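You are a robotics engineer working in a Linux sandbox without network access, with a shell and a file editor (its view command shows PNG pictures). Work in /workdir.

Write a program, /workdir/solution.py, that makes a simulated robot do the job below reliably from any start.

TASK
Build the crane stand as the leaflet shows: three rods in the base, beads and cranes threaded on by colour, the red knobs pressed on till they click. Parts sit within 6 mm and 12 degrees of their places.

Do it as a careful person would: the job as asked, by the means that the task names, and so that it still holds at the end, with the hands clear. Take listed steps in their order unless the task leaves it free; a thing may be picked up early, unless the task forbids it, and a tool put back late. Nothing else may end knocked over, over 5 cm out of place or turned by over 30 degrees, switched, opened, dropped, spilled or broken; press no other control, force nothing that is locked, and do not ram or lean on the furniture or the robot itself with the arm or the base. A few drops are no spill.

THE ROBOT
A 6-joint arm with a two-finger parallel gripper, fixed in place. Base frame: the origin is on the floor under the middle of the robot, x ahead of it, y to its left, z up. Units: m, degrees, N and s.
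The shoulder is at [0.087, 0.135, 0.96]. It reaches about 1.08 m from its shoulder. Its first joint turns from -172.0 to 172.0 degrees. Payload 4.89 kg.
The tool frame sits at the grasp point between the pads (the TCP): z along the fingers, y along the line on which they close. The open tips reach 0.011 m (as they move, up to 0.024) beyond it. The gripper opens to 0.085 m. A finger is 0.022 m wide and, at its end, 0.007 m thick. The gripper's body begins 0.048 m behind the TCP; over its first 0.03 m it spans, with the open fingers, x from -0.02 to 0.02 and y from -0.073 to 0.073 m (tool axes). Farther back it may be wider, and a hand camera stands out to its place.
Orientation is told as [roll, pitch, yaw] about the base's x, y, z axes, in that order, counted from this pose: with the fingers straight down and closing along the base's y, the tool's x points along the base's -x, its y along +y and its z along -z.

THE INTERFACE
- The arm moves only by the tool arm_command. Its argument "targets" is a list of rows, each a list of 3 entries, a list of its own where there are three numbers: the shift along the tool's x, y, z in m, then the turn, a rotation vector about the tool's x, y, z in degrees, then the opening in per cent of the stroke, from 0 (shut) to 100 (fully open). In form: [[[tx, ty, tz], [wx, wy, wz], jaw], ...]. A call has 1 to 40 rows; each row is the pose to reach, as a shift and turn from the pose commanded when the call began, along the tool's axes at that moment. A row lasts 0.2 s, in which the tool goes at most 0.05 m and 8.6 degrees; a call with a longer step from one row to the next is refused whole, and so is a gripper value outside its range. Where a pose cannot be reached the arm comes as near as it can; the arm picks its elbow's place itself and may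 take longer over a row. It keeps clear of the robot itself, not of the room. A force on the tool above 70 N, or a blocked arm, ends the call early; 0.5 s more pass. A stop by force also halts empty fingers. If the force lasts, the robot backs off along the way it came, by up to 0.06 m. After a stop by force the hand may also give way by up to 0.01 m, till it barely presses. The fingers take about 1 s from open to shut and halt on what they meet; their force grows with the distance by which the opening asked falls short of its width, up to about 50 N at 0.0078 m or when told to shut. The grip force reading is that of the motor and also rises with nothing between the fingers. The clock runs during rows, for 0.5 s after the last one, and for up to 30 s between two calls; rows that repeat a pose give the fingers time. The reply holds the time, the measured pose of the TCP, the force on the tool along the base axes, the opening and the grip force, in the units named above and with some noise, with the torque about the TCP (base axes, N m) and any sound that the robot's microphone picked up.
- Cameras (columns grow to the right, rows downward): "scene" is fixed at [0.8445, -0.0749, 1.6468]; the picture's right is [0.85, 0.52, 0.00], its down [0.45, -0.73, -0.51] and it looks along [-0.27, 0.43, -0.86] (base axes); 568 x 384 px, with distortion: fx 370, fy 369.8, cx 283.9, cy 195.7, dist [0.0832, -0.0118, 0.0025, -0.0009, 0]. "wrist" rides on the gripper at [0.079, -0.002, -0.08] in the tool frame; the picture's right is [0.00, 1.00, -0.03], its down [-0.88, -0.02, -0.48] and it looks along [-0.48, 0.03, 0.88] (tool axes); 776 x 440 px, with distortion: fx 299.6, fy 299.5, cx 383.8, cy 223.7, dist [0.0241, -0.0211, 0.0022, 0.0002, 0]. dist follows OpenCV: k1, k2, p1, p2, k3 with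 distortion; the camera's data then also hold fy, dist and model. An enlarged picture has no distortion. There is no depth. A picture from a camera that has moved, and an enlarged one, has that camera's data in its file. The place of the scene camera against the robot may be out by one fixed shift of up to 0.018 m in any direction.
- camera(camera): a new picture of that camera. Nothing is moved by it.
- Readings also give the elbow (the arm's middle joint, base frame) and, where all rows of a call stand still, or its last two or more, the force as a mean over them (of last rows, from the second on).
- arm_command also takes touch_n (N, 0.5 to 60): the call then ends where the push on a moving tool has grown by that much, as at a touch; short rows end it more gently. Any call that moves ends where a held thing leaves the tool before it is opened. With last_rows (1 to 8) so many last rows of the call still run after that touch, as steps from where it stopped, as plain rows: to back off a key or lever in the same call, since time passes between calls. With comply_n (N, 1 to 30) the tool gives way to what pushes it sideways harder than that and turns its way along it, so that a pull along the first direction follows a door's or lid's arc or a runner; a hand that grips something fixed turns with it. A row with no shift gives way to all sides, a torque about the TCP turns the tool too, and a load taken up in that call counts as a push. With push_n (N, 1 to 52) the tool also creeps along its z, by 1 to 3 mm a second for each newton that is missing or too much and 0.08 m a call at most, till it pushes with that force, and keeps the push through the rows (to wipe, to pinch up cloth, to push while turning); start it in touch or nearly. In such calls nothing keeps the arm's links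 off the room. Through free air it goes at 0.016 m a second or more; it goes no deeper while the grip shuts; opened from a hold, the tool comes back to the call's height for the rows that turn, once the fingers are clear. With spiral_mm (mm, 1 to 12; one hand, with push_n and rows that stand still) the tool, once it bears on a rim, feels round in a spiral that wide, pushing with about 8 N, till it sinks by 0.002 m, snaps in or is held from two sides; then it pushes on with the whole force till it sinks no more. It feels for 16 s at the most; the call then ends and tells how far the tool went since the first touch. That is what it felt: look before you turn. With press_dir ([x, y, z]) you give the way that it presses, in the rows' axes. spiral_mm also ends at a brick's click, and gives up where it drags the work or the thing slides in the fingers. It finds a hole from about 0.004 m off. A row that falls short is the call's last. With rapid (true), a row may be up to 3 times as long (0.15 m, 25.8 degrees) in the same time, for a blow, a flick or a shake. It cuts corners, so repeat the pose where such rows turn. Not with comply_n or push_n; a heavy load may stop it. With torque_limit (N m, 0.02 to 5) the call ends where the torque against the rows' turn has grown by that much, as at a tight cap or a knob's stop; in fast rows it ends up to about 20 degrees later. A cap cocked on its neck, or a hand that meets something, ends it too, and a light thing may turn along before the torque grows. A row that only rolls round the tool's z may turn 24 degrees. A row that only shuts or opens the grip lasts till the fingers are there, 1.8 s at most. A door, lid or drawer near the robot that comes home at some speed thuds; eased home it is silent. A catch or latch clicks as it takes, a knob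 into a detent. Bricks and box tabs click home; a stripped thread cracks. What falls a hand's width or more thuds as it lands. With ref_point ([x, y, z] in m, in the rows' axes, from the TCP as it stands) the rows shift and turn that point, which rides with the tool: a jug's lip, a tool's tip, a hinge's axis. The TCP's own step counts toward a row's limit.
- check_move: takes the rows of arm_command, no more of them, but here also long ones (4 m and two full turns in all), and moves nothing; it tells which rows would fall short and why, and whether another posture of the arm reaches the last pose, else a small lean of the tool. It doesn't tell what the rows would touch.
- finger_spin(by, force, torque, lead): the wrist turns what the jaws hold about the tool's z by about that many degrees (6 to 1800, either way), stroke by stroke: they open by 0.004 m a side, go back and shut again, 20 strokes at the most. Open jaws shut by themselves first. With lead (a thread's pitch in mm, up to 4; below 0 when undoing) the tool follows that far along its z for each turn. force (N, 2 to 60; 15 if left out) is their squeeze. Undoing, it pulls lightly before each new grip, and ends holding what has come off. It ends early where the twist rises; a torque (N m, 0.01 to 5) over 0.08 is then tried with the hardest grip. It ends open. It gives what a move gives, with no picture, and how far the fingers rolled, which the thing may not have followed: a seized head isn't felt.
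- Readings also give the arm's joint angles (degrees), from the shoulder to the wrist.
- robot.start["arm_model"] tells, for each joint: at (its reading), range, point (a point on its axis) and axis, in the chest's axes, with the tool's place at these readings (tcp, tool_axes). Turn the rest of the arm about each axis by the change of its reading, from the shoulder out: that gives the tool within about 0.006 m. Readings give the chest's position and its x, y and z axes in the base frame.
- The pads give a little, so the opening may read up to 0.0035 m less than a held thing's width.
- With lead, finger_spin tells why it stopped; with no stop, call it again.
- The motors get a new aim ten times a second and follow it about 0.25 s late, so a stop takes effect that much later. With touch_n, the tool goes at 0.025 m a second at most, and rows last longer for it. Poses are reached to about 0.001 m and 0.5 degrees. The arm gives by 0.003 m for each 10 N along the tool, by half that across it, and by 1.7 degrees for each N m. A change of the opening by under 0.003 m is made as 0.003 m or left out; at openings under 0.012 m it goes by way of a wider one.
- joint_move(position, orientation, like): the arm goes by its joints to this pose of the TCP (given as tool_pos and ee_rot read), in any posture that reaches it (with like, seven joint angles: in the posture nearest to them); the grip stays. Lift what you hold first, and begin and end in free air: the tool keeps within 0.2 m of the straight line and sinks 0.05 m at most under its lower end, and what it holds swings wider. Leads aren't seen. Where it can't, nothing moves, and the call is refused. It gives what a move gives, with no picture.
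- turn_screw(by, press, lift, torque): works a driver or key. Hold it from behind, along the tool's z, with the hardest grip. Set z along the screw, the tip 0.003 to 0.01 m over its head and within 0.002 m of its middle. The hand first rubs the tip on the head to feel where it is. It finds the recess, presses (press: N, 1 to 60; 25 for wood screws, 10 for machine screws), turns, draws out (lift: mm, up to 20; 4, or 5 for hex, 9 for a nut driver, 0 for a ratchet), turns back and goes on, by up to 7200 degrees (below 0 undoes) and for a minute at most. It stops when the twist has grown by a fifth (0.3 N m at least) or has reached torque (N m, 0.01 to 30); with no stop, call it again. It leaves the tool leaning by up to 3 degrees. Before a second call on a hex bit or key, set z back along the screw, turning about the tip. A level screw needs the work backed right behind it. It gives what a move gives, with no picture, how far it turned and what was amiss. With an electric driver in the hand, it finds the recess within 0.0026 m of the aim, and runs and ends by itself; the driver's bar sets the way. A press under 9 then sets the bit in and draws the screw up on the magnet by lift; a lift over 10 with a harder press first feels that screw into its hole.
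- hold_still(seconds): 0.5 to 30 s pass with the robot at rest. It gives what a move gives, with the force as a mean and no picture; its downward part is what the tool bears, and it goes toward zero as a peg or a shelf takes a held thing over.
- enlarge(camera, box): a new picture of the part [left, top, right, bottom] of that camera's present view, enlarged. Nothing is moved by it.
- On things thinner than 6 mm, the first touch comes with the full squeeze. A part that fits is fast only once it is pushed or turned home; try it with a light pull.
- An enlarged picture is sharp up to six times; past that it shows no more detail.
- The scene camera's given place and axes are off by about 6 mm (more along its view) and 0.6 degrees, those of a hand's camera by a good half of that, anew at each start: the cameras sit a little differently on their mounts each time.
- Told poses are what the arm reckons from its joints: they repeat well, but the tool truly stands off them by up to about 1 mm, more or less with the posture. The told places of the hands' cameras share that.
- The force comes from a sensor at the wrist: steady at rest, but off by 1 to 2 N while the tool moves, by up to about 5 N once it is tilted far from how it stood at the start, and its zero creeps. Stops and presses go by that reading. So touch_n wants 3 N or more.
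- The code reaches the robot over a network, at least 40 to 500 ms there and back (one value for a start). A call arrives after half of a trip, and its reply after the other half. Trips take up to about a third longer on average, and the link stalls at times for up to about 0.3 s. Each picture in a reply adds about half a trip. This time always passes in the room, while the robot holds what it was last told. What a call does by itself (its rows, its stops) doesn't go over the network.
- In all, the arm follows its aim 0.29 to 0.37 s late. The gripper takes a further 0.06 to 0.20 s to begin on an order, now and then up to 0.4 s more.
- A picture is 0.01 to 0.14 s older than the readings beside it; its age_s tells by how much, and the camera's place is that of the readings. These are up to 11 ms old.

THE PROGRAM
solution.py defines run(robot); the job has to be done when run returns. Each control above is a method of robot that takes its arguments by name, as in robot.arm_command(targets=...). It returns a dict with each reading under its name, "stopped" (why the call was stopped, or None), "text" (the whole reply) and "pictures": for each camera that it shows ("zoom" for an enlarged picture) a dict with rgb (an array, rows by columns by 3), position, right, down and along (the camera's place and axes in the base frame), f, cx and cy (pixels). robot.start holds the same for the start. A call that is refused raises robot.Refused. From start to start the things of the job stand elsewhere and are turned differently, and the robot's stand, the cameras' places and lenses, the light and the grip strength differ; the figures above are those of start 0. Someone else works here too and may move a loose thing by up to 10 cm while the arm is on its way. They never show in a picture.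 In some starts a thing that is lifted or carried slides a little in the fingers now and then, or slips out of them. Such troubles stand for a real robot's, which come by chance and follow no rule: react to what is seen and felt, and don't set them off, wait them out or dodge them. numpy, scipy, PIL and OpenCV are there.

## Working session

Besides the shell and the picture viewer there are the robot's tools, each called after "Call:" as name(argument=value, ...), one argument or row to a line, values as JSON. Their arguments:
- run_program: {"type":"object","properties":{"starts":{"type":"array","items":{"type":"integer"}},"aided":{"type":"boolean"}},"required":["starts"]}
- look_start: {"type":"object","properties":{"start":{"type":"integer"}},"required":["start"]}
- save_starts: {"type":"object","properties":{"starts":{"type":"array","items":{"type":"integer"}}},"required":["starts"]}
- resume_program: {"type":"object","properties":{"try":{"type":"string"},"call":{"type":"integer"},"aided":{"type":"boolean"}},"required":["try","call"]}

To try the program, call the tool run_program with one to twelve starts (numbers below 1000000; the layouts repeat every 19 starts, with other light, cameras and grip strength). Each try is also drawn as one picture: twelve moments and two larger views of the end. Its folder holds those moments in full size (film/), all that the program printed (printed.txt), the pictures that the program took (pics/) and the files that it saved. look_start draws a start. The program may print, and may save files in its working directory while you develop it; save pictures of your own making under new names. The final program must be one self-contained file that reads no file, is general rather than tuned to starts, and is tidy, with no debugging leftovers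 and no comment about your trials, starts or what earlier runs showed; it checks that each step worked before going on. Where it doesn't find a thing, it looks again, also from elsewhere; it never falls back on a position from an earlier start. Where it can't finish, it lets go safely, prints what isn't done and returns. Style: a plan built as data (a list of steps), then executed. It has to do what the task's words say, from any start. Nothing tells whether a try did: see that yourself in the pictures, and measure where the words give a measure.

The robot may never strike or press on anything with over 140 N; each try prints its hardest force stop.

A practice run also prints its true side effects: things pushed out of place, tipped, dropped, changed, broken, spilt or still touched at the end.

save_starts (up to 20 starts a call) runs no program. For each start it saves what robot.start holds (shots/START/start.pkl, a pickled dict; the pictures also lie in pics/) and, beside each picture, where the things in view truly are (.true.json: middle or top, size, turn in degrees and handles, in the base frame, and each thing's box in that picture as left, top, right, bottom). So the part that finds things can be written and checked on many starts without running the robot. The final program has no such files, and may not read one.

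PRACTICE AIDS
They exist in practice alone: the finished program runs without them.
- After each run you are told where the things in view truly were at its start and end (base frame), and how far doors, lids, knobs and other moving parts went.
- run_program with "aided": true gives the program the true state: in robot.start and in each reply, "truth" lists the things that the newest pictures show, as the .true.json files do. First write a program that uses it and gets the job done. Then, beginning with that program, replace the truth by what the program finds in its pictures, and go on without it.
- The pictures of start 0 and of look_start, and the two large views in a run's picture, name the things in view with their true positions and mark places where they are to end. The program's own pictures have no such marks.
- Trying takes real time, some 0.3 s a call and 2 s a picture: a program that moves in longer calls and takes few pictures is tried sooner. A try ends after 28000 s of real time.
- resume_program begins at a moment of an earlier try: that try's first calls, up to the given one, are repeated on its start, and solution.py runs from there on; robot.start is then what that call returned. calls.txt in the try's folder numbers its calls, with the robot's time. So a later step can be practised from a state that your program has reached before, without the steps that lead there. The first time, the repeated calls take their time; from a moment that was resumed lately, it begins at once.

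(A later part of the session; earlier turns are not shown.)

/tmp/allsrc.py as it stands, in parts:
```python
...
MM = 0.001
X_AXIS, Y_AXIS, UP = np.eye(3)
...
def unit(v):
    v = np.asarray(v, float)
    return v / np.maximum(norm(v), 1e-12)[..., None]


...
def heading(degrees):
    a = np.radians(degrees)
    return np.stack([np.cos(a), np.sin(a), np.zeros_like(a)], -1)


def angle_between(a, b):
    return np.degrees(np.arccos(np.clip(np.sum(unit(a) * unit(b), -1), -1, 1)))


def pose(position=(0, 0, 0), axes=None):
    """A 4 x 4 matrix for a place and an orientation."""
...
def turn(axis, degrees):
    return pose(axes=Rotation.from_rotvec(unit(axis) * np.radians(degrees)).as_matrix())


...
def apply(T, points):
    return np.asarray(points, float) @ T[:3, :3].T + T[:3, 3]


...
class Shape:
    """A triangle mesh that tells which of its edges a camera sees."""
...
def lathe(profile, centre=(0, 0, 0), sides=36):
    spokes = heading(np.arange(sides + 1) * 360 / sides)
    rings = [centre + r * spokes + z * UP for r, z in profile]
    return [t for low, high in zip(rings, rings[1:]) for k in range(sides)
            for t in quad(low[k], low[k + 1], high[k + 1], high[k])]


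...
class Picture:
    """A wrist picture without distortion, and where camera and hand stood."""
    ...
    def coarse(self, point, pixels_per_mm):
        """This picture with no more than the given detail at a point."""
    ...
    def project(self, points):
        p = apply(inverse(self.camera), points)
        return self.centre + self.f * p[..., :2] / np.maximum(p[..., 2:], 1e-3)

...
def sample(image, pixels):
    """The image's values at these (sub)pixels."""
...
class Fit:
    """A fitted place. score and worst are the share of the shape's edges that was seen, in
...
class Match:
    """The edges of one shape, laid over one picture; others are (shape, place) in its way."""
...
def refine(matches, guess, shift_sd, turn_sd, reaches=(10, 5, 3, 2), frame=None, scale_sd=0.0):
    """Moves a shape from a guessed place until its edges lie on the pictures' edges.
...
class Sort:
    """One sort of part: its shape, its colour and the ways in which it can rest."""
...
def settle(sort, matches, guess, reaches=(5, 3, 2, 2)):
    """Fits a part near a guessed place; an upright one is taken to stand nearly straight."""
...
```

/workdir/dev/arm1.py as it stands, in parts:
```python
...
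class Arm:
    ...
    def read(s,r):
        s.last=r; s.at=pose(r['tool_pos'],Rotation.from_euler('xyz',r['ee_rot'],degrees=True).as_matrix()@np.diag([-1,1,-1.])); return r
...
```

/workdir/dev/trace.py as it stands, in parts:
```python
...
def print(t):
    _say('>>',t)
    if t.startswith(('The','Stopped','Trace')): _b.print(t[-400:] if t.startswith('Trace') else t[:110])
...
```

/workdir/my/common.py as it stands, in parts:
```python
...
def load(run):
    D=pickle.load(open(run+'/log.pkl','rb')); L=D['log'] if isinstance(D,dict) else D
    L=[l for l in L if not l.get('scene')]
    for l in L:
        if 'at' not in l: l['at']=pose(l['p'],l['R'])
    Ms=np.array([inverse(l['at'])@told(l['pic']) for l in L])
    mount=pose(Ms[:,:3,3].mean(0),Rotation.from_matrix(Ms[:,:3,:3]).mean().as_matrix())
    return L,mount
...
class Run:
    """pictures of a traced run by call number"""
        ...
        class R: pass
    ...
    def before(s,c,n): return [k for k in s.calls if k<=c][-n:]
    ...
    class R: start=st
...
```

View /workdir/my/m.png

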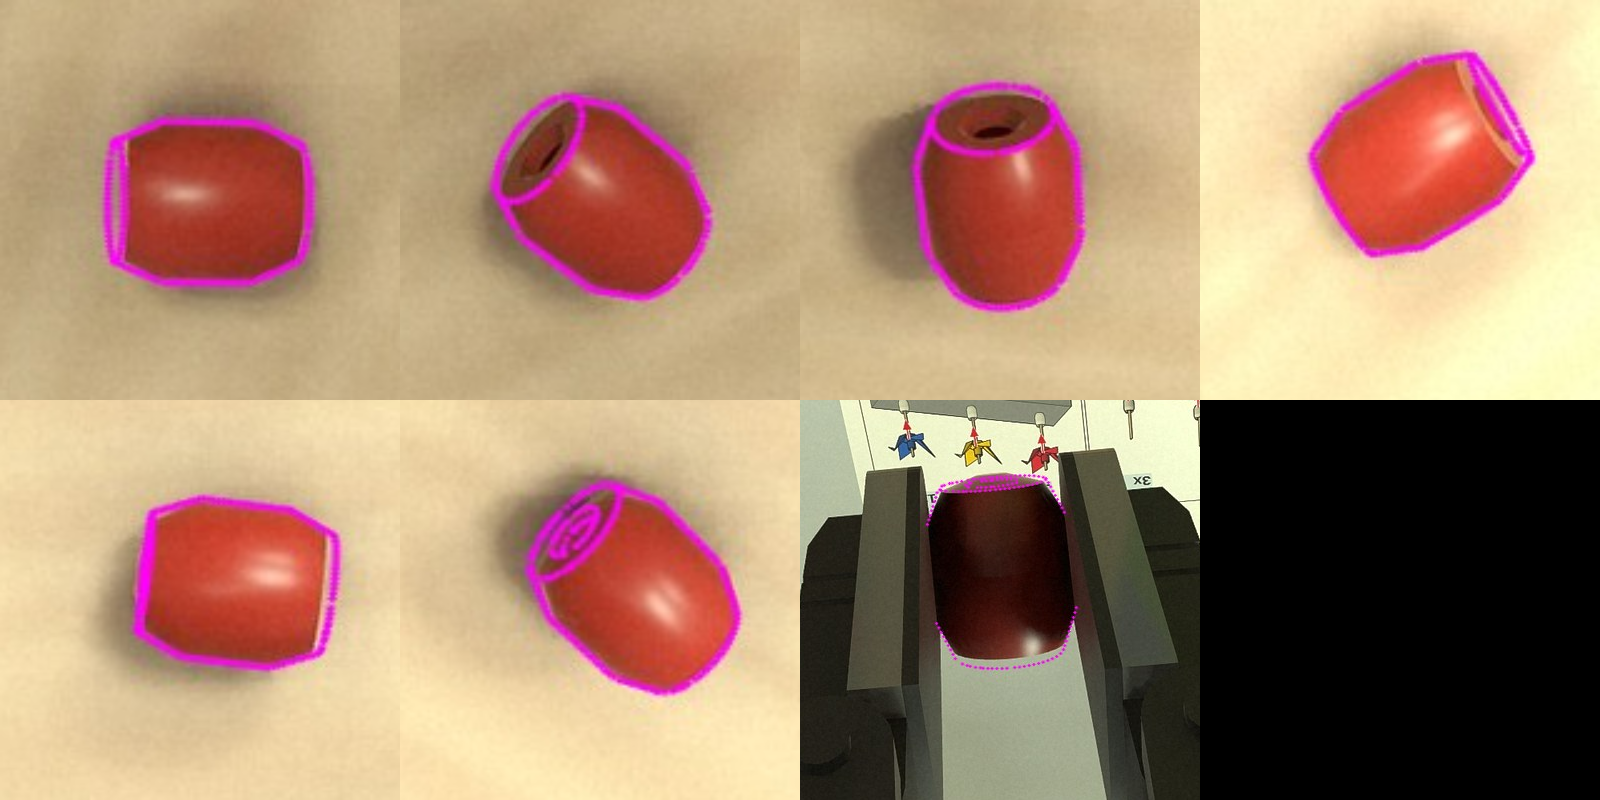

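```bash
cd /workdir && cat src/c_vision.py
```

```text
# ---------------------------------------------------------------- pictures

@lru_cache(maxsize=64)
def finger_shape(gap):
    return Shape([t for low, high in finger_boxes(gap) for t in cuboid(low - 0.3, high + 0.3)])


class Picture:
    """A wrist picture without distortion, and where camera and hand stood."""

    def __init__(self, shot, camera, hand, gap, cast=(1, 1, 1)):
        self.rgb, self.f = shot["rgb"], shot["f"]
        self.centre = np.array([shot["cx"], shot["cy"]])
        if "dist" in shot:
            lens = np.array([[self.f, 0, shot["cx"]], [0, shot["fy"], shot["cy"]], [0, 0, 1]])
            square = lens.copy()
            square[1, 1] = self.f
            maps = cv2.initUndistortRectifyMap(lens, np.array(shot["dist"], float), None, square,
                                               self.rgb.shape[1::-1], cv2.CV_32FC1)
            self.rgb = cv2.remap(self.rgb, *maps, cv2.INTER_CUBIC, borderMode=cv2.BORDER_REPLICATE)
        self.size = np.array(self.rgb.shape[1::-1])
        self.camera, self.hand, self.gap, self.cast = camera, hand, gap, np.float32(cast)
        self.smooth = cv2.GaussianBlur(self.rgb.astype(np.float32), (0, 0), 1.0) / self.cast
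        self.fingers = finger_shape(round(gap, 4))

    def coarse(self, point, pixels_per_mm):
        """This picture with no more than the given detail at a point."""
        factor = int(round(self.pixels_per_metre(point) * MM / pixels_per_mm))
        if factor < 2:
            return self
        width, height = self.size // factor
        rgb = cv2.resize(self.rgb[:height * factor, :width * factor], (width, height),
                         interpolation=cv2.INTER_AREA)
        cx, cy = (self.centre + 0.5) / factor - 0.5
        return Picture({"rgb": rgb, "f": self.f / factor, "cx": cx, "cy": cy},
                       self.camera, self.hand, self.gap, self.cast)

    def in_frame(self, frame):
        """This picture with the camera and the hand counted from another frame."""
        shot = {"rgb": self.rgb, "f": self.f, "cx": self.centre[0], "cy": self.centre[1]}
        return Picture(shot, *inverse(frame) @ [self.camera, self.hand], self.gap, self.cast)

    @property
    def eye(self):
        return self.camera[:3, 3]

    def project(self, points):
        p = apply(inverse(self.camera), points)
        return self.centre + self.f * p[..., :2] / np.maximum(p[..., 2:], 1e-3)

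    def rays(self, pixels):
        flat = (np.asarray(pixels, float) - self.centre) / self.f
        return unit(np.insert(flat, 2, 1, axis=-1)) @ self.camera[:3, :3].T

    def on_level(self, pixels, height):
        rays = self.rays(pixels)
        return self.eye + rays * (height - self.eye[2]) / np.minimum(rays[..., 2:], -1e-3)

    def pixels_per_metre(self, point):
        return self.f / max(apply(inverse(self.camera), point)[2], 0.02)

    def frames(self, pixels, margin=2):
        return ((pixels >= margin) & (pixels < self.size - 1 - margin)).all(-1)

    def shows(self, points, margin=2):
        """Which points are in the picture and not behind a finger."""
        points = np.atleast_2d(points)
        return self.frames(self.project(points), margin) & ~self.fingers.hides(
            apply(inverse(self.hand), self.eye), apply(inverse(self.hand), points))

    def silhouette(self, shape, place):
        mask = np.zeros(self.rgb.shape[:2], np.uint8)
        for corners in np.clip(self.project(apply(place, shape.triangles)), -8000, 8000):
            cv2.fillConvexPoly(mask, np.round(corners).astype(np.int32), 1)
        return mask

    @cached_property
    def clear(self):
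        """1 where no finger is in the way."""
        hidden = cv2.dilate(self.silhouette(self.fingers, self.hand), np.ones((7, 7)))
        return 1 - hidden.astype(np.float32)

    @cached_property
    def shade(self):
        """Log brightness, counted from the picture's median."""
        shade = np.log(self.smooth.mean(2) + 8)
        return shade - np.median(shade[self.clear > 0])

    def dark_spots(self, near, size):
        """How much each pixel belongs to a dark patch that is smaller than this size, 0 to 1."""
        width = int(size * self.pixels_per_metre(near)) | 1
        disc = cv2.getStructuringElement(cv2.MORPH_ELLIPSE, (width, width))
        return ramp(cv2.morphologyEx(self.shade, cv2.MORPH_BLACKHAT, disc), 0.05, 0.5)

    @cached_property
    def hsv(self):
        return cv2.split(cv2.cvtColor(self.smooth, cv2.COLOR_RGB2HSV))

    def likeness(self, hue, spread=14.0, printed=False):
        """How much each pixel looks like a strong colour of this hue, 0 to 1.

        Warm hues lie close together and near to that of wood, so they are judged more strictly.
        """
        h, s, v = self.hsv
        palest = 0.22 if printed else 0.4 if 15 < hue < 90 else 0.28
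        off = np.abs(wrap(h - hue)) / (spread if hue < 90 else 2 * spread)
        return ramp(off, 1.33, 0.67) * ramp(s, palest, palest + 0.17) * ramp(v, 15, 30)


def sample(image, pixels):
    """The image's values at these (sub)pixels."""
    flat = np.asarray(pixels, np.float32).reshape(-1, 2)
    grid = np.resize(flat, (len(flat) // 1024 + 1, 1024, 2))
    values = cv2.remap(image, grid, None, cv2.INTER_LINEAR, borderMode=cv2.BORDER_REPLICATE)
    values = values.reshape((-1,) + image.shape[2:])[:len(flat)]
    return values.reshape(np.shape(pixels)[:-1] + image.shape[2:])


# ---------------------------------------------------------------- fitting shapes to pictures

@dataclass
class Fit:
    """A fitted place. score and worst are the share of the shape's edges that was seen, in
    all and in the worst picture; evidence counts the edges seen against those missed."""
    place: np.ndarray
    score: float
    worst: float = 0.0
    evidence: float = -np.inf
    scale: float = 1.0


class Match:
    """The edges of one shape, laid over one picture; others are (shape, place) in its way."""

    def __init__(self, shape, picture, hue=None, others=()):
        self.shape, self.picture, self.others = shape, picture, others
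        self.colour = None if hue is None else picture.likeness(hue, 20.0)
        self.points = self.pixels = self.normals = self.rim = None

    def lay(self, place, count=260):
        picture = self.picture
        points, across, rim = self.shape.outline(
            apply(np.linalg.inv(place), picture.eye), count)
        world = apply(place, points)
        keep = self.visible(world)
        self.points, self.rim = points[keep], rim[keep]
        self.pixels = picture.project(world[keep])
        along = np.cross(across[keep] @ place[:3, :3].T, unit(world[keep] - picture.eye))
        self.normals = unit(picture.project(world[keep] + MM * along) - self.pixels) @ [[0, 1], [-1, 0]]

    def visible(self, points):
        keep = self.picture.shows(points)
        for shape, place in self.others:
            local = inverse(place)
            keep &= ~shape.hides(apply(local, self.picture.eye), apply(local, points))
        return keep

    def strength(self, pixels):
        """Edge contrast at pixels (points by tries), raw and as a merit from 0 to 1."""
        normals, image = self.normals[:, None], self.picture.smooth
        tangents = normals[..., ::-1] * (1, -1)
        contrast = norm(sample(image, pixels + normals) - sample(image, pixels - normals))
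        askew = norm(sample(image, pixels + tangents) - sample(image, pixels - tangents))
        clean = np.maximum(contrast - askew, 0)
        merit = clean / (clean + 10)
        if self.colour is not None:
            rise = sample(self.colour, pixels + 3 * normals) - sample(self.colour, pixels - 4 * normals)
            merit *= np.where(self.rim[:, None], 0.45 + 0.55 * np.clip(2 * rise, -0.5, 1), 1)
        return contrast, merit

    def snap(self, reach):
        """Each point's offset to the likeliest edge across it, and that edge's merit."""
        offsets = np.arange(-int(reach) - 1, int(reach) + 2)
        contrast, merit = self.strength(
            self.pixels[:, None] + offsets[:, None] * self.normals[:, None])
        left, mid, right = contrast[:, :-2], contrast[:, 1:-1], contrast[:, 2:]
        merit = merit[:, 1:-1] * ((mid >= left) & (mid > right))
        pick = (np.arange(len(merit)),
                np.argmax(merit * np.exp(-0.7 * (offsets[1:-1] / reach) ** 2), 1))
        fraction = (right - left) / np.maximum(2 * (2 * mid - left - right), 1e-6)
        return offsets[1:-1][pick[1]] + np.clip(fraction[pick], -1, 1), merit[pick]


def scan(matches, guess, reach, step):
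    """The guess, shifted within a box (half sizes in m) to where most of its edges are seen."""
    ticks = [np.arange(-round(r / step), round(r / step) + 1) * step for r in np.broadcast_to(reach, 3)]
    offsets = np.stack(np.meshgrid(*ticks), -1).reshape(-1, 3)
    merit = -norm(offsets)
    for match in matches:
        match.lay(guess, 70)
        if len(match.points):
            points = apply(guess, match.points)[:, None] + offsets
            merit = merit + match.strength(match.picture.project(points))[1].sum(0)
    return shifted(guess, offsets[np.argmax(merit)])


def refine(matches, guess, shift_sd, turn_sd, reaches=(10, 5, 3, 2), frame=None, scale_sd=0.0):
    """Moves a shape from a guessed place until its edges lie on the pictures' edges.

    shift_sd (m) and turn_sd (degrees) say how far off the guess may be along and
    about the axes of `frame`, which by default are the base's, at the shape's origin.
    """
    frame = pose(guess[:3, 3]) if frame is None else frame
    spread = np.r_[np.broadcast_to(shift_sd, 3), np.radians(np.broadcast_to(turn_sd, 3)), scale_sd]
    local, state = inverse(frame) @ guess, np.zeros(7)

    def moved():
        x = state * spread
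        return pose(x[:3], Rotation.from_rotvec(x[3:6]).as_matrix() * (1 + x[6])) @ local

    for reach in reaches:
        planes = []
        for match in matches:
            match.lay(frame @ moved())
            if len(match.points) < 8:
                continue
            offset, merit = match.snap(reach)
            picture, found = match.picture, match.pixels + offset[:, None] * match.normals
            normal = unit(np.cross(picture.rays(found),
                                   picture.rays(found + match.normals[:, ::-1] * (1, -1))))
            depth = apply(inverse(picture.camera) @ frame @ moved(), match.points)[:, 2:]
            normal = normal @ frame[:3, :3] * picture.f / depth
            planes.append((match.points, normal, normal @ apply(inverse(frame), picture.eye), merit))
        if not planes:
            return Fit(guess, 0.0)
        points, normal, level, merit = (np.concatenate(column) for column in zip(*planes))
        for softness in (reach, reach / 2, reach / 4, reach / 4):
            at = apply(moved(), points)
            miss, lever = np.sum(normal * at, 1) - level, at - (state * spread)[:3]
            slope = np.c_[normal, np.cross(lever, normal), np.sum(lever * normal, 1)] * spread
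            weighted = slope.T * merit ** 2 / (1 + (miss / softness) ** 2) ** 2
            state -= np.linalg.solve(weighted @ slope + np.eye(7), weighted @ miss + state)
    place, scale = frame @ moved(), 1 + state[6] * scale_sd
    hits = np.minimum(2 * merit, 1) * (np.abs(miss) < 1.5)
    worst = min(part.mean() for part in np.split(hits, np.cumsum([len(p[0]) for p in planes])[:-1]))
    return Fit(pose(place[:3, 3], place[:3, :3] / scale), hits.mean(), worst, np.sum(hits - 0.4), scale)


class PadMatch(Match):
    """The pads' light sides against the dark fingers."""

    def __init__(self, picture):
        super().__init__(Shape(pad_mesh(picture.gap)), picture)

    def visible(self, points):
        return self.picture.frames(self.picture.project(points))

    def strength(self, pixels):
        contrast, merit = super().strength(pixels)
        step, image = 1.5 * self.normals[:, None], self.picture.smooth
        rise = (sample(image, pixels + step) - sample(image, pixels - step)).sum(-1)
        return contrast, merit * np.where(rise > 0, 1, 0.2)


def fit_pads(pictures):
    """Where the pads are seen, in pictures whose camera is given in the tool frame."""
    rough = [PadMatch(picture.coarse(np.zeros(3), 1.3)) for picture in pictures]
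    guess = refine(rough, scan(rough, pose(), 13 * MM, MM), 3 * MM, 0, (3, 2)).place
    return refine([PadMatch(picture) for picture in pictures], guess, 3 * MM, 0.15, (6, 4, 3, 2))


def colour_cast(picture, pads):
    """The light's colour, as a factor for each channel. Only half of the grey pads' tint
    is counted, since the table throws its own colour on them."""
    middles = np.reshape(pad_mesh(picture.gap), (-1, 3, 3)).mean(1) * MM
    grey = sample(cv2.blur(picture.smooth, (7, 7)), picture.project(apply(pads, middles))).mean(0)
    return np.sqrt(grey / grey.mean())
```

```bash
cd /workdir && cat src/f_arm.py; cat my/ed.py
```

```text
# ---------------------------------------------------------------- the arm and its camera

WIDE_OPEN = 0.085
ROWS_PER_CALL = 40


class Kinematics:
    """The arm's joints for given poses of the hand, with the elbow up."""

    def __init__(self, start):
        model, chest = start["arm_model"], np.array(start["chest position"])
        points, axes = np.array(model["point"]) + chest, np.array(model["axis"])
        across = unit(axes[1])
        wrist = points[5] + axes[5] * ((points[6] - points[5]) @ axes[5])
        self.hub = points[0]
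        self.upper, self.fore, self.link = (
            norm(np.cross(b - a, across))
            for a, b in ((points[1], points[3]), (points[3], points[4]), (points[4], wrist)))
        self.side = (wrist - self.hub) @ across
        self.hand = norm(np.array(model["tcp"]) + chest - wrist)
        self.limits = np.delete(model["range"], 2, 0) + (5, -5)
        self.limits[2] = (18, 150)
        self.limits[3] = (0, 235)
        self.limits[4] = (25, 155)

    def solve(self, hands):
        """The joint angles, and points along the wrist and the forearm."""
        hands = np.reshape(hands, (-1, 4, 4))
        x, z = hands[:, :3, 0], hands[:, :3, 2]
        wrist = hands[:, :3, 3] - self.hand * z
        arm = wrist - self.hub
        q1 = bearing(arm) - np.degrees(np.arcsin(np.clip(self.side / norm(arm[:, :2]), -1, 1)))
        out, across = heading(q1), heading(q1 + 90)
        link = unit(np.cross(z, across))
        knuckle = wrist - self.link * link
        r, h = np.sum((knuckle - self.hub) * out, 1), knuckle[:, 2] - self.hub[2]
        bend = np.arccos(np.clip((r * r + h * h - self.upper ** 2 - self.fore ** 2)
                                 / (2 * self.upper * self.fore), -1, 1))
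        lean = np.arctan2(r, h) - np.arctan2(self.fore * np.sin(bend),
                                             self.upper + self.fore * np.cos(bend))
        q4 = np.degrees(lean + bend + np.arctan2(link[:, 2], np.sum(link * out, 1)))
        q6 = np.degrees(np.arctan2(np.sum(np.cross(x, link) * z, 1), -np.sum(link * x, 1)))
        joints = np.stack([q1, np.degrees(lean), np.degrees(bend), q4, angle_between(across, z), q6], 1)
        elbow = self.hub + self.upper * (np.sin(lean)[:, None] * out + np.cos(lean)[:, None] * UP)
        forearm = np.linspace(knuckle - self.side * across, elbow, 6)
        return joints, np.stack([wrist + 0.06 * z, wrist, knuckle, *forearm[:4]], 1)

    def reaches(self, hands):
        """Whether the arm can go through these poses, one after the other."""
        joints = self.solve(hands)[0]
        return bool(((joints > self.limits[:, 0]) & (joints < self.limits[:, 1])).all()
                    and (np.abs(np.diff(joints, axis=0)) < 70).all())

    def glide(self, a, b, step):
        """Poses from a to b that ease in and out and keep the wrist off its stop."""
        joints = self.solve([a, b])[0]
        spin = np.diff(joints[:, 0] - joints[:, 5])[0]
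        level = [swing(T[:3, 2], -UP) @ T[:3, 1] for T in (a, b)]
        spin += wrap(bearing(level[1]) - bearing(level[0]) - spin)
        rest = turn_vector((turn(UP, spin) @ a)[:3, :3].T @ b[:3, :3])
        way = b[:3, 3] - a[:3, 3]
        count = int(np.ceil(max(norm(way) / step, (abs(spin) + norm(rest)) / 5.6, 1)))
        shares = np.arange(1, count + 1) / count
        return [pose(a[:3, 3] + way * t, (turn(UP, spin * t) @ a @ turn(rest, norm(rest) * t))[:3, :3])
                for t in shares ** 2 * (3 - 2 * shares)]


def straight(a, b, step):
    """Evenly spaced poses from a (left out) to b."""
    rest, way = turn_vector(a[:3, :3].T @ b[:3, :3]), b[:3, 3] - a[:3, 3]
    count = int(np.ceil(max(norm(way) / step, norm(rest) / 4, 1)))
    return [shifted(a @ turn(rest, norm(rest) * t), way * t) for t in np.arange(1, count + 1) / count]


class Arm:
    """Moves the hand along poses in the base frame and keeps the newest readings."""

    def __init__(self, robot):
        self.robot, self.kinematics = robot, Kinematics(robot.start)
        self.at = self.gap = self.force = None
        self.clicks = 0
        self.note(robot.start)
        self.aim, self.opening = self.at, WIDE_OPEN

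    def note(self, reply):
        axes = Rotation.from_euler("xyz", reply["ee_rot"], degrees=True).as_matrix()
        self.at = pose(reply["tool_pos"], axes @ np.diag([-1.0, 1.0, -1.0]))
        self.gap = reply["finger_gap"]
        self.force = np.array(reply.get("mean force", reply["force"]), float)
        self.listen(reply)

    def listen(self, reply):
        self.clicks += any(word in str(reply.get("heard")) for word in ("snap", "click"))
        return reply

    def follow(self, poses, **options):
        """Goes through the poses; True if something stopped the hand on the way."""
        for first in range(0, len(poses), ROWS_PER_CALL):
            chunk = poses[first:first + ROWS_PER_CALL]
            rows = [[step[:3, 3].tolist(), turn_vector(step[:3, :3]).tolist(),
                     float(100 * self.opening / WIDE_OPEN)] for step in inverse(self.aim) @ chunk]
            reply = self.robot.arm_command(targets=rows, **options)
            self.note(reply)
            stopped = reply["stopped"]
            self.aim = self.at if stopped or "push_n" in options else chunk[-1]
            if stopped and "left the tool" in stopped:
                raise Slipped("it slipped out of the fingers")
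            if stopped:
                return True
        return False

    def fly(self, poses):
        """Goes through free air, where the readings also tell what pose is commanded."""
        if self.follow(poses):
            raise Setback("the hand was stopped on its way")
        shift = self.at[:3, 3] - self.aim[:3, 3]
        twist = turn_vector(self.aim[:3, :3].T @ self.at[:3, :3])
        trust = 1.0 if norm(shift) > 1.5 * MM or norm(twist) > 0.8 else 0.2
        self.aim = shifted(self.aim @ turn(twist, trust * norm(twist)), trust * shift)

    def back_off(self):
        self.follow(straight(self.aim, self.aim @ pose(-0.05 * UP), 0.01))

    def set_gap(self, gap):
        if abs(gap - self.opening) > 0.1 * MM:
            self.opening = float(np.clip(gap, 0, WIDE_OPEN))
            self.follow([self.aim] * 2)

    def holds(self):
        return self.gap > self.opening + 0.5 * MM

    def close_on(self, gap):
        """Whether the fingers meet something a little before this gap."""
        self.set_gap(gap)
        return self.holds() and self.gap < gap + 7 * MM


class Eye:
    """The wrist camera. Its true place on the hand is found from the look of the pads."""

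    def __init__(self, robot, arm):
        self.robot, self.arm, self.lens = robot, arm, robot.start["pictures"]["wrist"]
        self.told_mounts = [inverse(arm.at) @ self.told(self.lens)]
        self.mount, self.cast = self.told_mounts[0], np.ones(3)
        self.size = np.array(self.lens["rgb"].shape[1::-1])

    @staticmethod
    def told(shot):
        axes = np.array([shot["right"], shot["down"], shot["along"]]).T
        return pose(shot["position"], Rotation.from_matrix(axes).as_matrix())

    def pixel(self, hand, point):
        """Where a point appears in the whole picture, and its depth."""
        p = apply(inverse(hand @ self.mount), point)
        return self.lens["f"] * p[:2] / max(p[2], 1e-3) + (self.lens["cx"], self.lens["cy"]), p[2]

    def sees(self, hand, gap, point):
        pixel = self.pixel(hand, point)[0]
        around = apply(inverse(hand), point) + 3 * MM * np.vstack([np.eye(3), -np.eye(3)])
        return (((pixel > 25) & (pixel < self.size - 25)).all()
                and not finger_shape(round(gap, 3)).hides(self.mount[:3, 3], around).any())

    def shoot(self, point, field):
        if point is None:
            return self.arm.listen(self.robot.camera(camera="wrist"))["pictures"]["wrist"]
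        pixel, depth = self.pixel(self.arm.at, point)
        half = self.size / 2 * np.clip(field * self.lens["f"] / depth / self.size[1], 1 / 6, 0.9)
        middle = np.clip(pixel, half, self.size - half)
        box = [int(v) for v in (*(middle - half), *(middle + half))]
        return self.arm.listen(self.robot.enlarge(camera="wrist", box=box))["pictures"]["zoom"]

    def take(self, point=None, field=None):
        """The whole view, or one that is `field` metres high round a point."""
        shot = self.shoot(point, field)
        self.told_mounts.append(inverse(self.arm.at) @ self.told(shot))
        mean = np.mean(self.told_mounts, 0)
        hand = self.told(shot) @ inverse(pose(mean[:3, 3], Rotation.from_matrix(mean[:3, :3]).as_matrix()))
        return Picture(shot, hand @ self.mount, hand, self.arm.gap, self.cast)

    def calibrate(self):
        """Whether the pads were seen well enough."""
        pictures = []
        for gap, field in ((0.02, 0.05), (WIDE_OPEN, 0.085)):
            self.arm.set_gap(gap)
            shot = self.shoot(apply(self.arm.at, (0.011, 0, finger_reach(gap) - 0.019)), field)
            pictures.append(Picture(shot, self.told_mounts[0], pose(), self.arm.gap))
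        pads = fit_pads(pictures)
        if pads.score > GOOD_FIT:
            self.mount = inverse(pads.place) @ self.told_mounts[0]
            self.cast = colour_cast(pictures[-1], pads.place)
        return pads.score > GOOD_FIT


def sub(f,a,b,n=1):
    p='/workdir/'+(f if '/' in f else 'src/'+f); s=open(p).read()
    assert s.count(a)==n,(f,s.count(a),a[:80]); open(p,'w').write(s.replace(a,b))
def between(f,a,z,b):
    p='/workdir/'+(f if '/' in f else 'src/'+f); s=open(p).read()
    assert s.count(a)==1,(f,s.count(a),a[:80]); i=s.index(a); j=s.index(z,i+1) if z else len(s); open(p,'w').write(s[:i]+b+s[j:])
```

```bash
cd /workdir/my && export OMP_NUM_THREADS=1 && cat > t_knob.py <<'E'
from common import *
import re
def cases(pat):
    for d in sorted(glob.glob('/workdir/runs/'+pat)):
        T=open(d+'/trace.txt').read(); R=None
        scale=float(re.findall(r'base score.* ([\d.]+)\n',T)[0])
        for m in re.finditer(r'\[(\d+) \d+s\]   measure knob score \S+ at \[(.*?)\] lean (\S+) yaw (\S+)',T):
            c=int(m[1]); lean=float(m[3]); R=R or Run(d)
            n=cv2.imread(glob.glob(d+'/ov_%03d_m_knob*'%c)[0]).shape[1]//776
            yield os.path.basename(d),c,scale,R(*R.before(c,n)),np.array(m[2].split(),float)/1000,lean
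if __name__=='__main__':
  out=[]
  for name,c,scale,P,at,lean in cases('022*'):
    s=Sort('knob',scale)
    if lean<20: best=Fit(pose(at),1)
    else:
        M=[Match(s.shape,p.coarse(at,1.3),s.hue) for p in P]
        best=max((settle(s,M,pose(at)@turn(UP,y)@turn(Y_AXIS,lean)) for y in range(0,360,20)),key=lambda f:f.evidence)
    out.append((name,c,scale,[(dict(rgb=p.rgb,f=p.f,cx=p.centre[0],cy=p.centre[1]),p.camera,p.hand,p.gap,p.cast) for p in P],best.place))
    if 20<lean<150:
        row=[]
        for L in (18,18.4,18.8,19.2,19.7):
          for r in (6.4,):
            sh=Shape(lathe([(0,0),(r,0),(8.5,L/4),(8.5,L*.75),(r,L),(0,L)]),scale)
            M=[Match(sh,p.coarse(at,3.5),s.hue) for p in P]
            row.append(refine(M,best.place,2*MM,6,(5,3,2,2)).score)
        print(name,c,scale,np.array(row))
  pickle.dump(out,open('/tmp/knobs.pkl','wb'))
E
python t_knob.py
```

```text
022_start1007 531 1.053584683150118 [0.86 0.87 0.87 0.77 0.7 ]
022_start1007 631 1.053584683150118 [0.84 0.8  0.82 0.73 0.74]
022_start13 432 0.9983690732907343 [0.79 0.85 0.86 0.8  0.71]
```

```bash
cd /workdir/my && export OMP_NUM_THREADS=1 && cat > t_knob2.py <<'E'
from common import *
C=[(n,c,sc,[Picture(*a) for a in P],pl) for n,c,sc,P,pl in pickle.load(open('/tmp/knobs.pkl','rb'))]
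ly=[x for x in C if abs(x[4][2,2])<.5]
res=[]
for L,r,sh_,R in itertools.product((18.3,18.6,18.9),(6.1,6.4,6.7),(.22,.25,.28),(8.3,8.5)):
    t=0
    for n,c,sc,P,pl in ly:
        sh=Shape(lathe([(0,0),(r,0),(R,L*sh_),(R,L*(1-sh_)),(r,L),(0,L)]),sc)
        t+=refine([Match(sh,p.coarse(pl[:3,3],3.5),1.) for p in P],pl,2*MM,6,(5,3,2,2)).score/3
    res.append((round(t,3),L,r,sh_,R))
print(sorted(res)[-6:])
for n,c,sc,P,pl in C:
    L=18.6; sh=Shape(lathe([(0,0),(6.4,0),(8.5,L/4),(8.5,L*.75),(6.4,L),(0,L)]),sc)
    pl=refine([Match(sh,p.coarse(pl[:3,3],3.5),1.) for p in P],pl,2*MM,6 if abs(pl[2,2])<.9 else .1,(5,3,2,2)).place
    for end,sg in((0,-1),(L*sc*MM,1)):
        ctr=apply(pl,end*UP); row=[]
        for p in P:
            f=unit(p.eye-ctr)@pl[:3,2]*sg
            if f>0.05:
                ring=lambda r:sample(p.smooth[...,0],p.project(apply(pl,end*UP+r*MM*heading(np.arange(0,360,20.)))))
                row.append('%.2f:%.2f'%(f,np.percentile(np.r_[ring(.8),ring(1.8)],25)/np.median(ring(4.9))))
        if row: print(n,c,'lean %.0f'%angle_between(pl[:3,2],UP),sg,row)
E
python t_knob2.py
```

```text
[(np.float32(0.877), 18.3, 6.1, 0.25, 8.3), (np.float32(0.88), 18.6, 6.1, 0.25, 8.3), (np.float32(0.881), 18.3, 6.4, 0.22, 8.3), (np.float32(0.882), 18.6, 6.1, 0.22, 8.3), (np.float32(0.89), 18.6, 6.1, 0.25, 8.5), (np.float32(0.907), 18.3, 6.1, 0.22, 8.3)]
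022_start1002 376 lean 0 1 ['0.89:1.00', '0.90:0.98']
022_start1002 393 lean 0 1 ['0.89:1.02', '0.90:1.01']
022_start1002 423 lean 0 1 ['0.88:1.01', '0.90:1.02']
022_start1007 449 lean 0 1 ['0.88:0.99', '0.88:1.00']
022_start1007 478 lean 0 1 ['0.88:1.01', '0.88:1.00']
022_start1007 508 lean 0 1 ['0.88:0.99', '0.78:0.97']
022_start1007 512 lean 0 1 ['0.81:0.98', '0.71:1.06']
022_start1007 531 lean 88 1 ['0.07:0.94', '0.40:1.00', '0.47:0.79']
022_start1007 616 lean 178 -1 ['0.90:0.40', '0.89:0.37']
022_start1007 631 lean 89 -1 ['0.32:0.95']
022_start1007 631 lean 89 1 ['0.18:0.93']
022_start13 413 lean 0 1 ['0.89:1.01', '0.90:1.00']
022_start13 432 lean 91 -1 ['0.08:0.87']
022_start13 432 lean 91 1 ['0.38:1.02']
022_start13 461 lean 0 1 ['0.89:1.00', '0.90:1.01']
022_start13 468 lean 0 1 ['0.90:1.00', '0.89:0.98']
022_start13 485 lean 0 1 ['0.89:1.01', '0.90:1.01']
022_start13 516 lean 0 1 ['0.75:0.99', '0.66:0.96']
022_start14 391 lean 0 1 ['0.87:1.01', '0.88:1.00']
022_start14 420 lean 0 1 ['0.87:1.02', '0.88:1.01']
022_start14 450 lean 0 1 ['0.87:1.01', '0.88:1.00']
022_start14 467 lean 0 1 ['0.75:1.00', '0.76:1.01']
```

```bash
cd /workdir/my && export OMP_NUM_THREADS=1 && cat > t_slips.py <<'E'
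import glob,pickle,numpy as np,os,sys
for d in sorted(glob.glob('/workdir/runs/0[1-9]*')):
    if not os.path.exists(d+'/calls.pkl') or os.path.basename(d)[:3]<sys.argv[1]: continue
    st,L=pickle.load(open(d+'/calls.pkl','rb'))
    for i,(n,k,e) in enumerate(L):
        if 'left the tool' in str(e.get('stopped')):
            j=max(j for j in range(i) if L[j][0]=='arm_command' and len(L[j][1]['targets'])==2)
            print(os.path.basename(d),i+1,'calls since grip',i-j,'dt %.1f'%(e['clock']-L[j][2]['clock']),'gap %.1f'%(L[j][2]['finger_gap']*1000),'moved',((np.array(e['tool_pos'])-L[j][2]['tool_pos'])*1000).round(),e['stopped'][:18],'of',len(k['targets']))
E
python t_slips.py 010
```

```text
012_start0 287 calls since grip 2 dt 6.3 gap 11.7 moved [ 61. -71. 159.] stopped in row 15: of 25
012_start0 365 calls since grip 2 dt 4.8 gap 18.0 moved [-45.  40.  88.] stopped in row 9:  of 26
014_start1 347 calls since grip 2 dt 5.4 gap 17.2 moved [-49.  42. 138.] stopped in row 12: of 31
014_start1 364 calls since grip 2 dt 6.1 gap 17.5 moved [-103.   98.  166.] stopped in row 16: of 29
014_start17 123 calls since grip 1 dt 1.1 gap 15.0 moved [ 0.  0. 13.] stopped in row 4:  of 7
017_start1014 77 calls since grip 2 dt 6.9 gap 3.6 moved [-266.  236.   42.] stopped in row 19: of 19
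017_start1015 251 calls since grip 2 dt 8.1 gap 14.4 moved [-238.  214.  163.] stopped in row 26: of 27
017_start1018 34 calls since grip 1 dt 2.2 gap 3.7 moved [ 0.  0. 43.] stopped in row 7:  of 7
017_start1018 154 calls since grip 2 dt 4.1 gap 15.0 moved [22. 82. 79.] stopped in row 6:  of 17
017_start35 41 calls since grip 2 dt 5.5 gap 3.6 moved [-258.   71.   45.] stopped in row 13: of 19
021_start13 912 calls since grip 42 dt 68.2 gap 15.1 moved [ 38. 183. 200.] stopped in row 9:  of 12
021_start14 685 calls since grip 92 dt 146.2 gap 14.0 moved [ 0. -1. 33.] stopped in row 22: of 22
022_start13 76 calls since grip 1 dt 2.6 gap 3.6 moved [-0.  0. 66.] stopped in row 10: of 10
022_start13 418 calls since grip 2 dt 5.1 gap 16.9 moved [-120.   67.   95.] stopped in row 9:  of 21
```

```bash
cd /workdir && grep -nE 'STEP put the bead|measure bead|take |>>|register' runs/022_start1007/trace.txt | sed -n '6,75p' | cut -c1-135 | awk '!/register/ || NR%2==0' | sed 's/red[01].*//' | head -52
```

```text
15:[44 40s] >> put the rod (left): dropped on purpose
18:[49 41s]   take cost 0 tilt -0 skew 0 open 13.8  in [ 0.  0. 44.] q [ 9. 59. 39. 98. 90. -6.]
27:[69 42s]   take cost 0 tilt -0 skew 0 open 13.8  in [ 0.  0. 44.] q [ 31.  32.  87. 119.  90.   1.]
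29:[81 57s] register [0.56 0.46 0.75] rod2* bea6 kno3 rin3 peg5 
30:[81 57s] >> put the rod (middle): it is not where it was seen
32:[88 62s]   take cost 34 tilt 32 skew 0 open 13.8  in [ 0.  0. 30.] q [ 52.  47.  82. 124. 122. -80.]
42:[109 65s]   take cost 9 tilt -10 skew 0 open 13.8  in [ 0.  0. 46.] q [  7.  59.  41. 110.  89.  -8.]
48:[124 65s] STEP put the bead (left)
49:[129 67s]   measure bead score 0.78/0.78 at [898.48 151.94 747.16] lean 0.0 yaw -0.0 moved [ 1.02 -0.45 -3.22]
50:[129 67s]   take cost 0 tilt -0 skew 0 open 25.8  in [ 0.  0. 34.] q [  1.  62.  49. 111.  90.   1.]
55:[141 79s] register [0.56 0.46 0.75] rod0 bea6 kno3 rin3 peg5 
56:[141 79s] >> put the bead (left): dropped on purpose
57:[146 81s]   measure bead score 0.82/0.76 at [725.76 105.8  747.42] lean 0.0 yaw 0.0 moved [-0.79 -0.44 -2.1 ]
58:[146 82s]   take cost 0 tilt -0 skew 0 open 25.8  in [ 0.  0. 34.] q [ -2.  40.  93. 133.  90.  -2.]
64:[161 82s] STEP put the bead (middle)
65:[166 85s]   measure bead score 0.80/0.76 at [799.32 139.77 747.02] lean 0.0 yaw -0.0 moved [ 0.   -0.53 -2.96]
66:[166 85s]   take cost 1 tilt -0 skew 0 open 25.8  in [ 0.  0. 34.] q [  0.  48.  76. 125.  90.  30.]
72:[181 86s] STEP put the bead (right)
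73:[186 89s]   measure bead score 0.83/0.82 at [815.37 105.75 747.2 ] lean 0.0 yaw -0.0 moved [ 0.2  -0.56 -2.78]
74:[186 89s]   take cost 0 tilt -0 skew 0 open 25.8  in [ 0.  0. 34.] q [ -2.  50.  74. 124.  90.  -2.]
82:[206 95s]   take cost 40 tilt -0 skew 0 open 21.3  in [ 0.  0. 39.] q [ 51.  64.  44. 108.  90.  -3.]
90:[226 104s]   take cost 40 tilt -1 skew 0 open 21.3  in [ 0.  0. 39.] q [ 50.  35.  99. 135.  90.   3.]
98:[246 112s]   take cost 39 tilt -0 skew 0 open 21.3  in [ 0.  0. 39.] q [ 61.  40.  90. 130.  90.  13.]
104:[261 113s] STEP put the bead (left)
105:[266 121s]   measure bead score 0.78/0.74 at [785.17 221.96 747.18] lean 0.0 yaw -0.0 moved [ 0.06  0.79 -2.67]
106:[266 121s]   take cost 1 tilt -0 skew 0 open 25.8  in [ 0.  0. 34.] q [  7.  49.  75. 124.  90. -38.]
112:[281 122s] STEP put the bead (middle)
113:[286 130s]   measure bead score 0.86/0.84 at [732.   181.56 747.28] lean 0.0 yaw -0.0 moved [-0.58  0.57 -2.36]
114:[286 130s]   take cost 1 tilt -0 skew 0 open 25.8  in [ 0.  0. 34.] q [  4.  42.  88. 131.  90. -41.]
120:[301 130s] STEP put the bead (right)
121:[308 149s] register [0.56 0.46 0.75] rod0 bea1 kno3 rin3 peg6 
123:[308 150s] >> put the bead (right): the hand cannot get at it
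125:[314 171s] register [0.56 0.46 0.75] rod0 bea1 kno3 rin3 peg7 
126:[314 171s] >> put the bead (right): the hand cannot get at it
127:[320 193s] register [0.56 0.46 0.75] rod0 bea1 kno3 rin3 peg7 
129:[320 193s] >> put the bead (right): the hand cannot get at it
131:[326 216s] register [0.56 0.46 0.75] rod0 bea1 kno3 rin3 peg9 
132:[326 216s] >> put the bead (right): the hand cannot get at it
133:[332 236s] register [0.56 0.46 0.75] rod0 bea1 kno3 rin3 peg9 
135:[332 236s] >> put the bead (right): the hand cannot get at it
137:[338 259s] register [0.56 0.46 0.75] rod0 bea1 kno3 rin3 peg9 
138:[338 259s] >> put the bead (right): the hand cannot get at it
139:[344 278s] register [0.56 0.46 0.75] rod0 bea1 kno3 rin3 peg11 
141:[344 278s] >> put the bead (right): the hand cannot get at it
143:[350 299s] register [0.56 0.46 0.75] rod0 bea1 kno3 rin3 peg11 
144:[350 299s] >> put the bead (right): the hand cannot get at it
145:[356 318s] register [0.56 0.46 0.75] rod0 bea1 kno3 rin3 peg11 
147:[356 318s] >> put the bead (right): the hand cannot get at it
148:[361 325s]   measure bead score 0.87/0.87 at [560.07 463.9  767.68] lean 0.0 yaw -0.0 moved [ 0.44  0.56 -1.43]
149:[361 331s]   take cost 67 tilt 32 skew 0 open 20.8  in [36.  8. 69.] q [28. 55. 57. 81. 82. 13.]
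161:[389 334s]   take cost 3 tilt -1 skew 0 open 21.3  in [ 0.  0. 39.] q [ 50.  46.  78. 125.  90.   2.]
169:[409 337s]   take cost 3 tilt -1 skew 0 open 21.3  in [ 0.  0. 39.] q [ 51.  26. 116. 142.  90.   3.]
```

```bash
cd /workdir && cat my/replay.py; cat my/t_plan.py; cp solution.py /tmp/sol_022.py; cp -r src /tmp/src_v6
```

```text
"""replay.py run [last call]: runs solution.py against the recorded replies of a traced run"""
import sys,pickle,glob,os,cv2
d=glob.glob('/workdir/runs/'+sys.argv[1]+'*')[0]; last=int(sys.argv[2]) if len(sys.argv)>2 else 10**9
class Done(BaseException): pass
class Replay:
    class Refused(Exception): pass
    def __init__(s):
        s.start,s.L=pickle.load(open(d+'/calls.pkl','rb')); s.i=0
        files=[f for f in sorted(glob.glob(d+'/pics/*.png'),key=lambda f:int(os.path.basename(f).split('_')[0])) if not os.path.basename(f).startswith('000_')]
        s.files=dict(zip([i for i,(n,k,e) in enumerate(s.L) if e['pictures']],files))
    def __getattr__(s,name):
        def call(**k):
            if s.i>=min(last,len(s.L)): raise Done()
            if s.L[s.i][0]!=name:
                print('MISMATCH',s.i+1,name)
                if name=='arm_command': raise Done()
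                s.i-=1
            e=dict(s.L[s.i][2]); e['pictures']={c:dict(p,rgb=cv2.imread(s.files[s.i])[:,:,::-1].copy()) for c,p in e['pictures'].items()}
            s.i+=1; return e
        return call
os.makedirs('/tmp/rp',exist_ok=True); os.chdir('/tmp/rp')
src=sys.argv[3] if len(sys.argv)>3 else '/workdir/solution.py'
G={'__name__':'__main__'}; exec(compile(open(src).read(),src,'exec'),G)
try: G['run'](Replay())
except Done:
    tb=sys.exc_info()[2]; FR={}
    while tb: FR[tb.tb_frame.f_code.co_name]=tb.tb_frame.f_locals; tb=tb.tb_next
"""planner on the true layouts: standing parts, and parts fallen at random"""
from common import *
from multiprocessing import Pool
def setup(n):
    pilot,T=mock(n); B=pilot.bench
    for t in T:
        for s in B.sorts.values():
            if s.name in t['name'] and 'base' not in t['name'] and s.kind not in('ring','peg'):
                B.loose.append(Part(s,pose([*t['centre'][:2],t['foot_top_z'][0]])@turn(UP,t['yaw'])))
    import re
    for d in glob.glob(f'/workdir/runs/01[14]_start{n}')[:1]:
        f=d+'/trace.txt' if os.path.exists(d+'/trace.txt') else d+'/printed.txt'
        for m in list(re.finditer(r'measure knob score .*? at \[(.*?)\]',open(f).read()))[:3]:
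            B.loose.append(Part(B.sorts['knob'],pose(np.array(m[1].split(),float)*MM)))
    class P:
        shade=np.zeros((9,9),np.float32); clear=np.ones((9,9),np.float32)
        project=lambda g:g[...,:2]*0+4; frames=lambda a:np.ones(a.shape[:-1])
    things=np.vstack([apply(B.base,B.base_skin)]+[apply(p.place,p.sort.skin) for p in B.loose])
    B.clearings=find_clearings([P],B.on_mat(B.base[:3,3]),things)
    return pilot,B,Planner(pilot)
def tilt(h): return angle_between(h[:3,2],-UP)*np.sign(h[2,0]+1e-9)
def standing(n):
    pilot,B,pl=setup(n); out=[]; t0=time.process_time(); rng=np.random.default_rng(n)
    for st in make_plan(list(rng.permutation(list(CRANE_HUES)))):
        if st.action!='put': continue
        s=B.sorts[st.part]; parts=[p for p in B.loose if p.sort is s]
        G=[g for p in parts if (g:=pl.grasp(p,st.post))]
        if G:
            g=min(G,key=lambda g:g.cost); v=pilot.viewpoints(g.entry,g.opening,focus(g.part)); B.loose.remove(g.part)
            out.append('%s%d%s%s%s'%(s.kind[0],g.cost,'' if v else 'V','A'*(g.aside is not None),'S'*int(norm((g.entry-g.grip.hand)[:2,3])>1e-3)))
        else: out.append(s.kind[0]+('NONE' if parts else '-'))
        B.stacks[st.post].append(Part(s,pose(B.seat(s,st.post),B.base[:3,:3])))
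    return f'{n}: '+' '.join(out)+' %.0fs'%(time.process_time()-t0)
def fallen(a):
    kind,n=a; pilot,B,pl=setup(n%19); rng=np.random.default_rng(n)
    steps=[s for s in make_plan(list(CRANE_HUES)) if s.action=='put']
    k=rng.choice([i for i,s in enumerate(steps) if kind in s.part])
    for st in steps[:k+1]:
        s=B.sorts[st.part]; ps=[p for p in B.loose if p.sort is s]
        if ps: B.loose.remove(ps[0])
        if st is not steps[k]: B.stacks[st.post].append(Part(s,pose(B.seat(s,st.post),B.base[:3,:3])))
    src=ps[0].middle if ps else B.base[:3,3]; cloud=B.obstacles()
    while True:
        at=B.hole(st.post)+(src-B.hole(st.post))*rng.uniform()**2+rng.normal(0,.05,3)
        rest=s.rests[rng.integers(1,7) if kind=='crane' else 0][0]
        if kind=='knob' and rng.uniform()<.3: rest=s.end_over_end
        if kind in('knob','bead') and rng.uniform()<.15: rest=pose()
        p=Part(s,pose(at)@turn(UP,rng.uniform(0,360))@rest); sk=apply(p.place,s.skin)
        over=(abs(apply(inverse(B.base),sk))[:,:2]<B.mm(np.array(BASE_SIZE[:2]))/2).all(1)
        if over.any() and over.mean()<.7: continue
        p.place=shifted(p.place,((B.base[2,3] if over.any() else B.table)-p.lowest)*UP); sk=apply(p.place,s.skin)
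        c=cloud[(cloud[:,2]>p.lowest+.002)&(norm(cloud-p.middle)<.12)]
        if apply(inverse(B.leaflet),sk)[:,2].min()>0 and (not len(c) or norm(sk[::3,None]-c).min()>.003): break
    t0=time.process_time(); g=pl.grasp(p,st.post); dt=time.process_time()-t0
    res='NONE' if g is None else 'direct' if g.aside is None else 'skew' if g.grip.skew else 'upright' if Part(s,g.aside@g.grip.held(g.grip.hand)).upright else 'lying'
    if g:
        try:
            V=[v for v in pilot.lookouts(p.middle,max(.125,1.4*s.length)+.1) if v is not None]; res+='' if len(V)>1 else '-noview'
            pilot.arm.aim=V[-1] if V else pilot.arm.aim; pilot.arm.gap=g.opening; B.loose.append(p); pilot.route(g.entry,None); B.loose.remove(p)
            load=Part(s,g.grip.held(g.grip.hand)); pilot.arm.aim=shifted(g.entry,.02*UP); pilot.arm.gap=s.width
            pilot.route(pl.stance(load,st.post).views[0] if g.aside is None else shifted(g.aside,.025*UP),load)
            if g.aside is not None and not g.grip.skew:
                g2=pl.grasp(Part(s,g.aside@load.place),st.post); res+='' if g2 and g2.aside is None else '-again' if g2 else '-stuck'
        except Setback: res+='-noroute'
    return res,dt,'%d step%d at %s lean %d yaw %d r %.2f'%(n,k,(apply(inverse(B.base),p.middle)*1000).round(),angle_between(p.place[:3,2],UP),wrap(bearing(p.place[:3,2])-bearing(B.base[:3,0])),norm((p.middle-pilot.kinematics.hub)[:2]))
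if __name__=='__main__':
  cv2.setNumThreads(1)
  with Pool(2) as P:
    if len(sys.argv)<2:
        for o in P.imap(standing,range(19)): print(o,flush=True)
    else:
      from collections import Counter
      for kind in sys.argv[1].split(','):
        R=P.map(fallen,[(kind,n) for n in range(int(sys.argv[2]))],1)
        print(kind,dict(Counter(r[0] for r in R)),'time',np.percentile([r[1] for r in R],[50,90,100]))
        for r in R:
            if r[0]=='NONE' or '-' in r[0]: print('  ',r[0],r[2])
```

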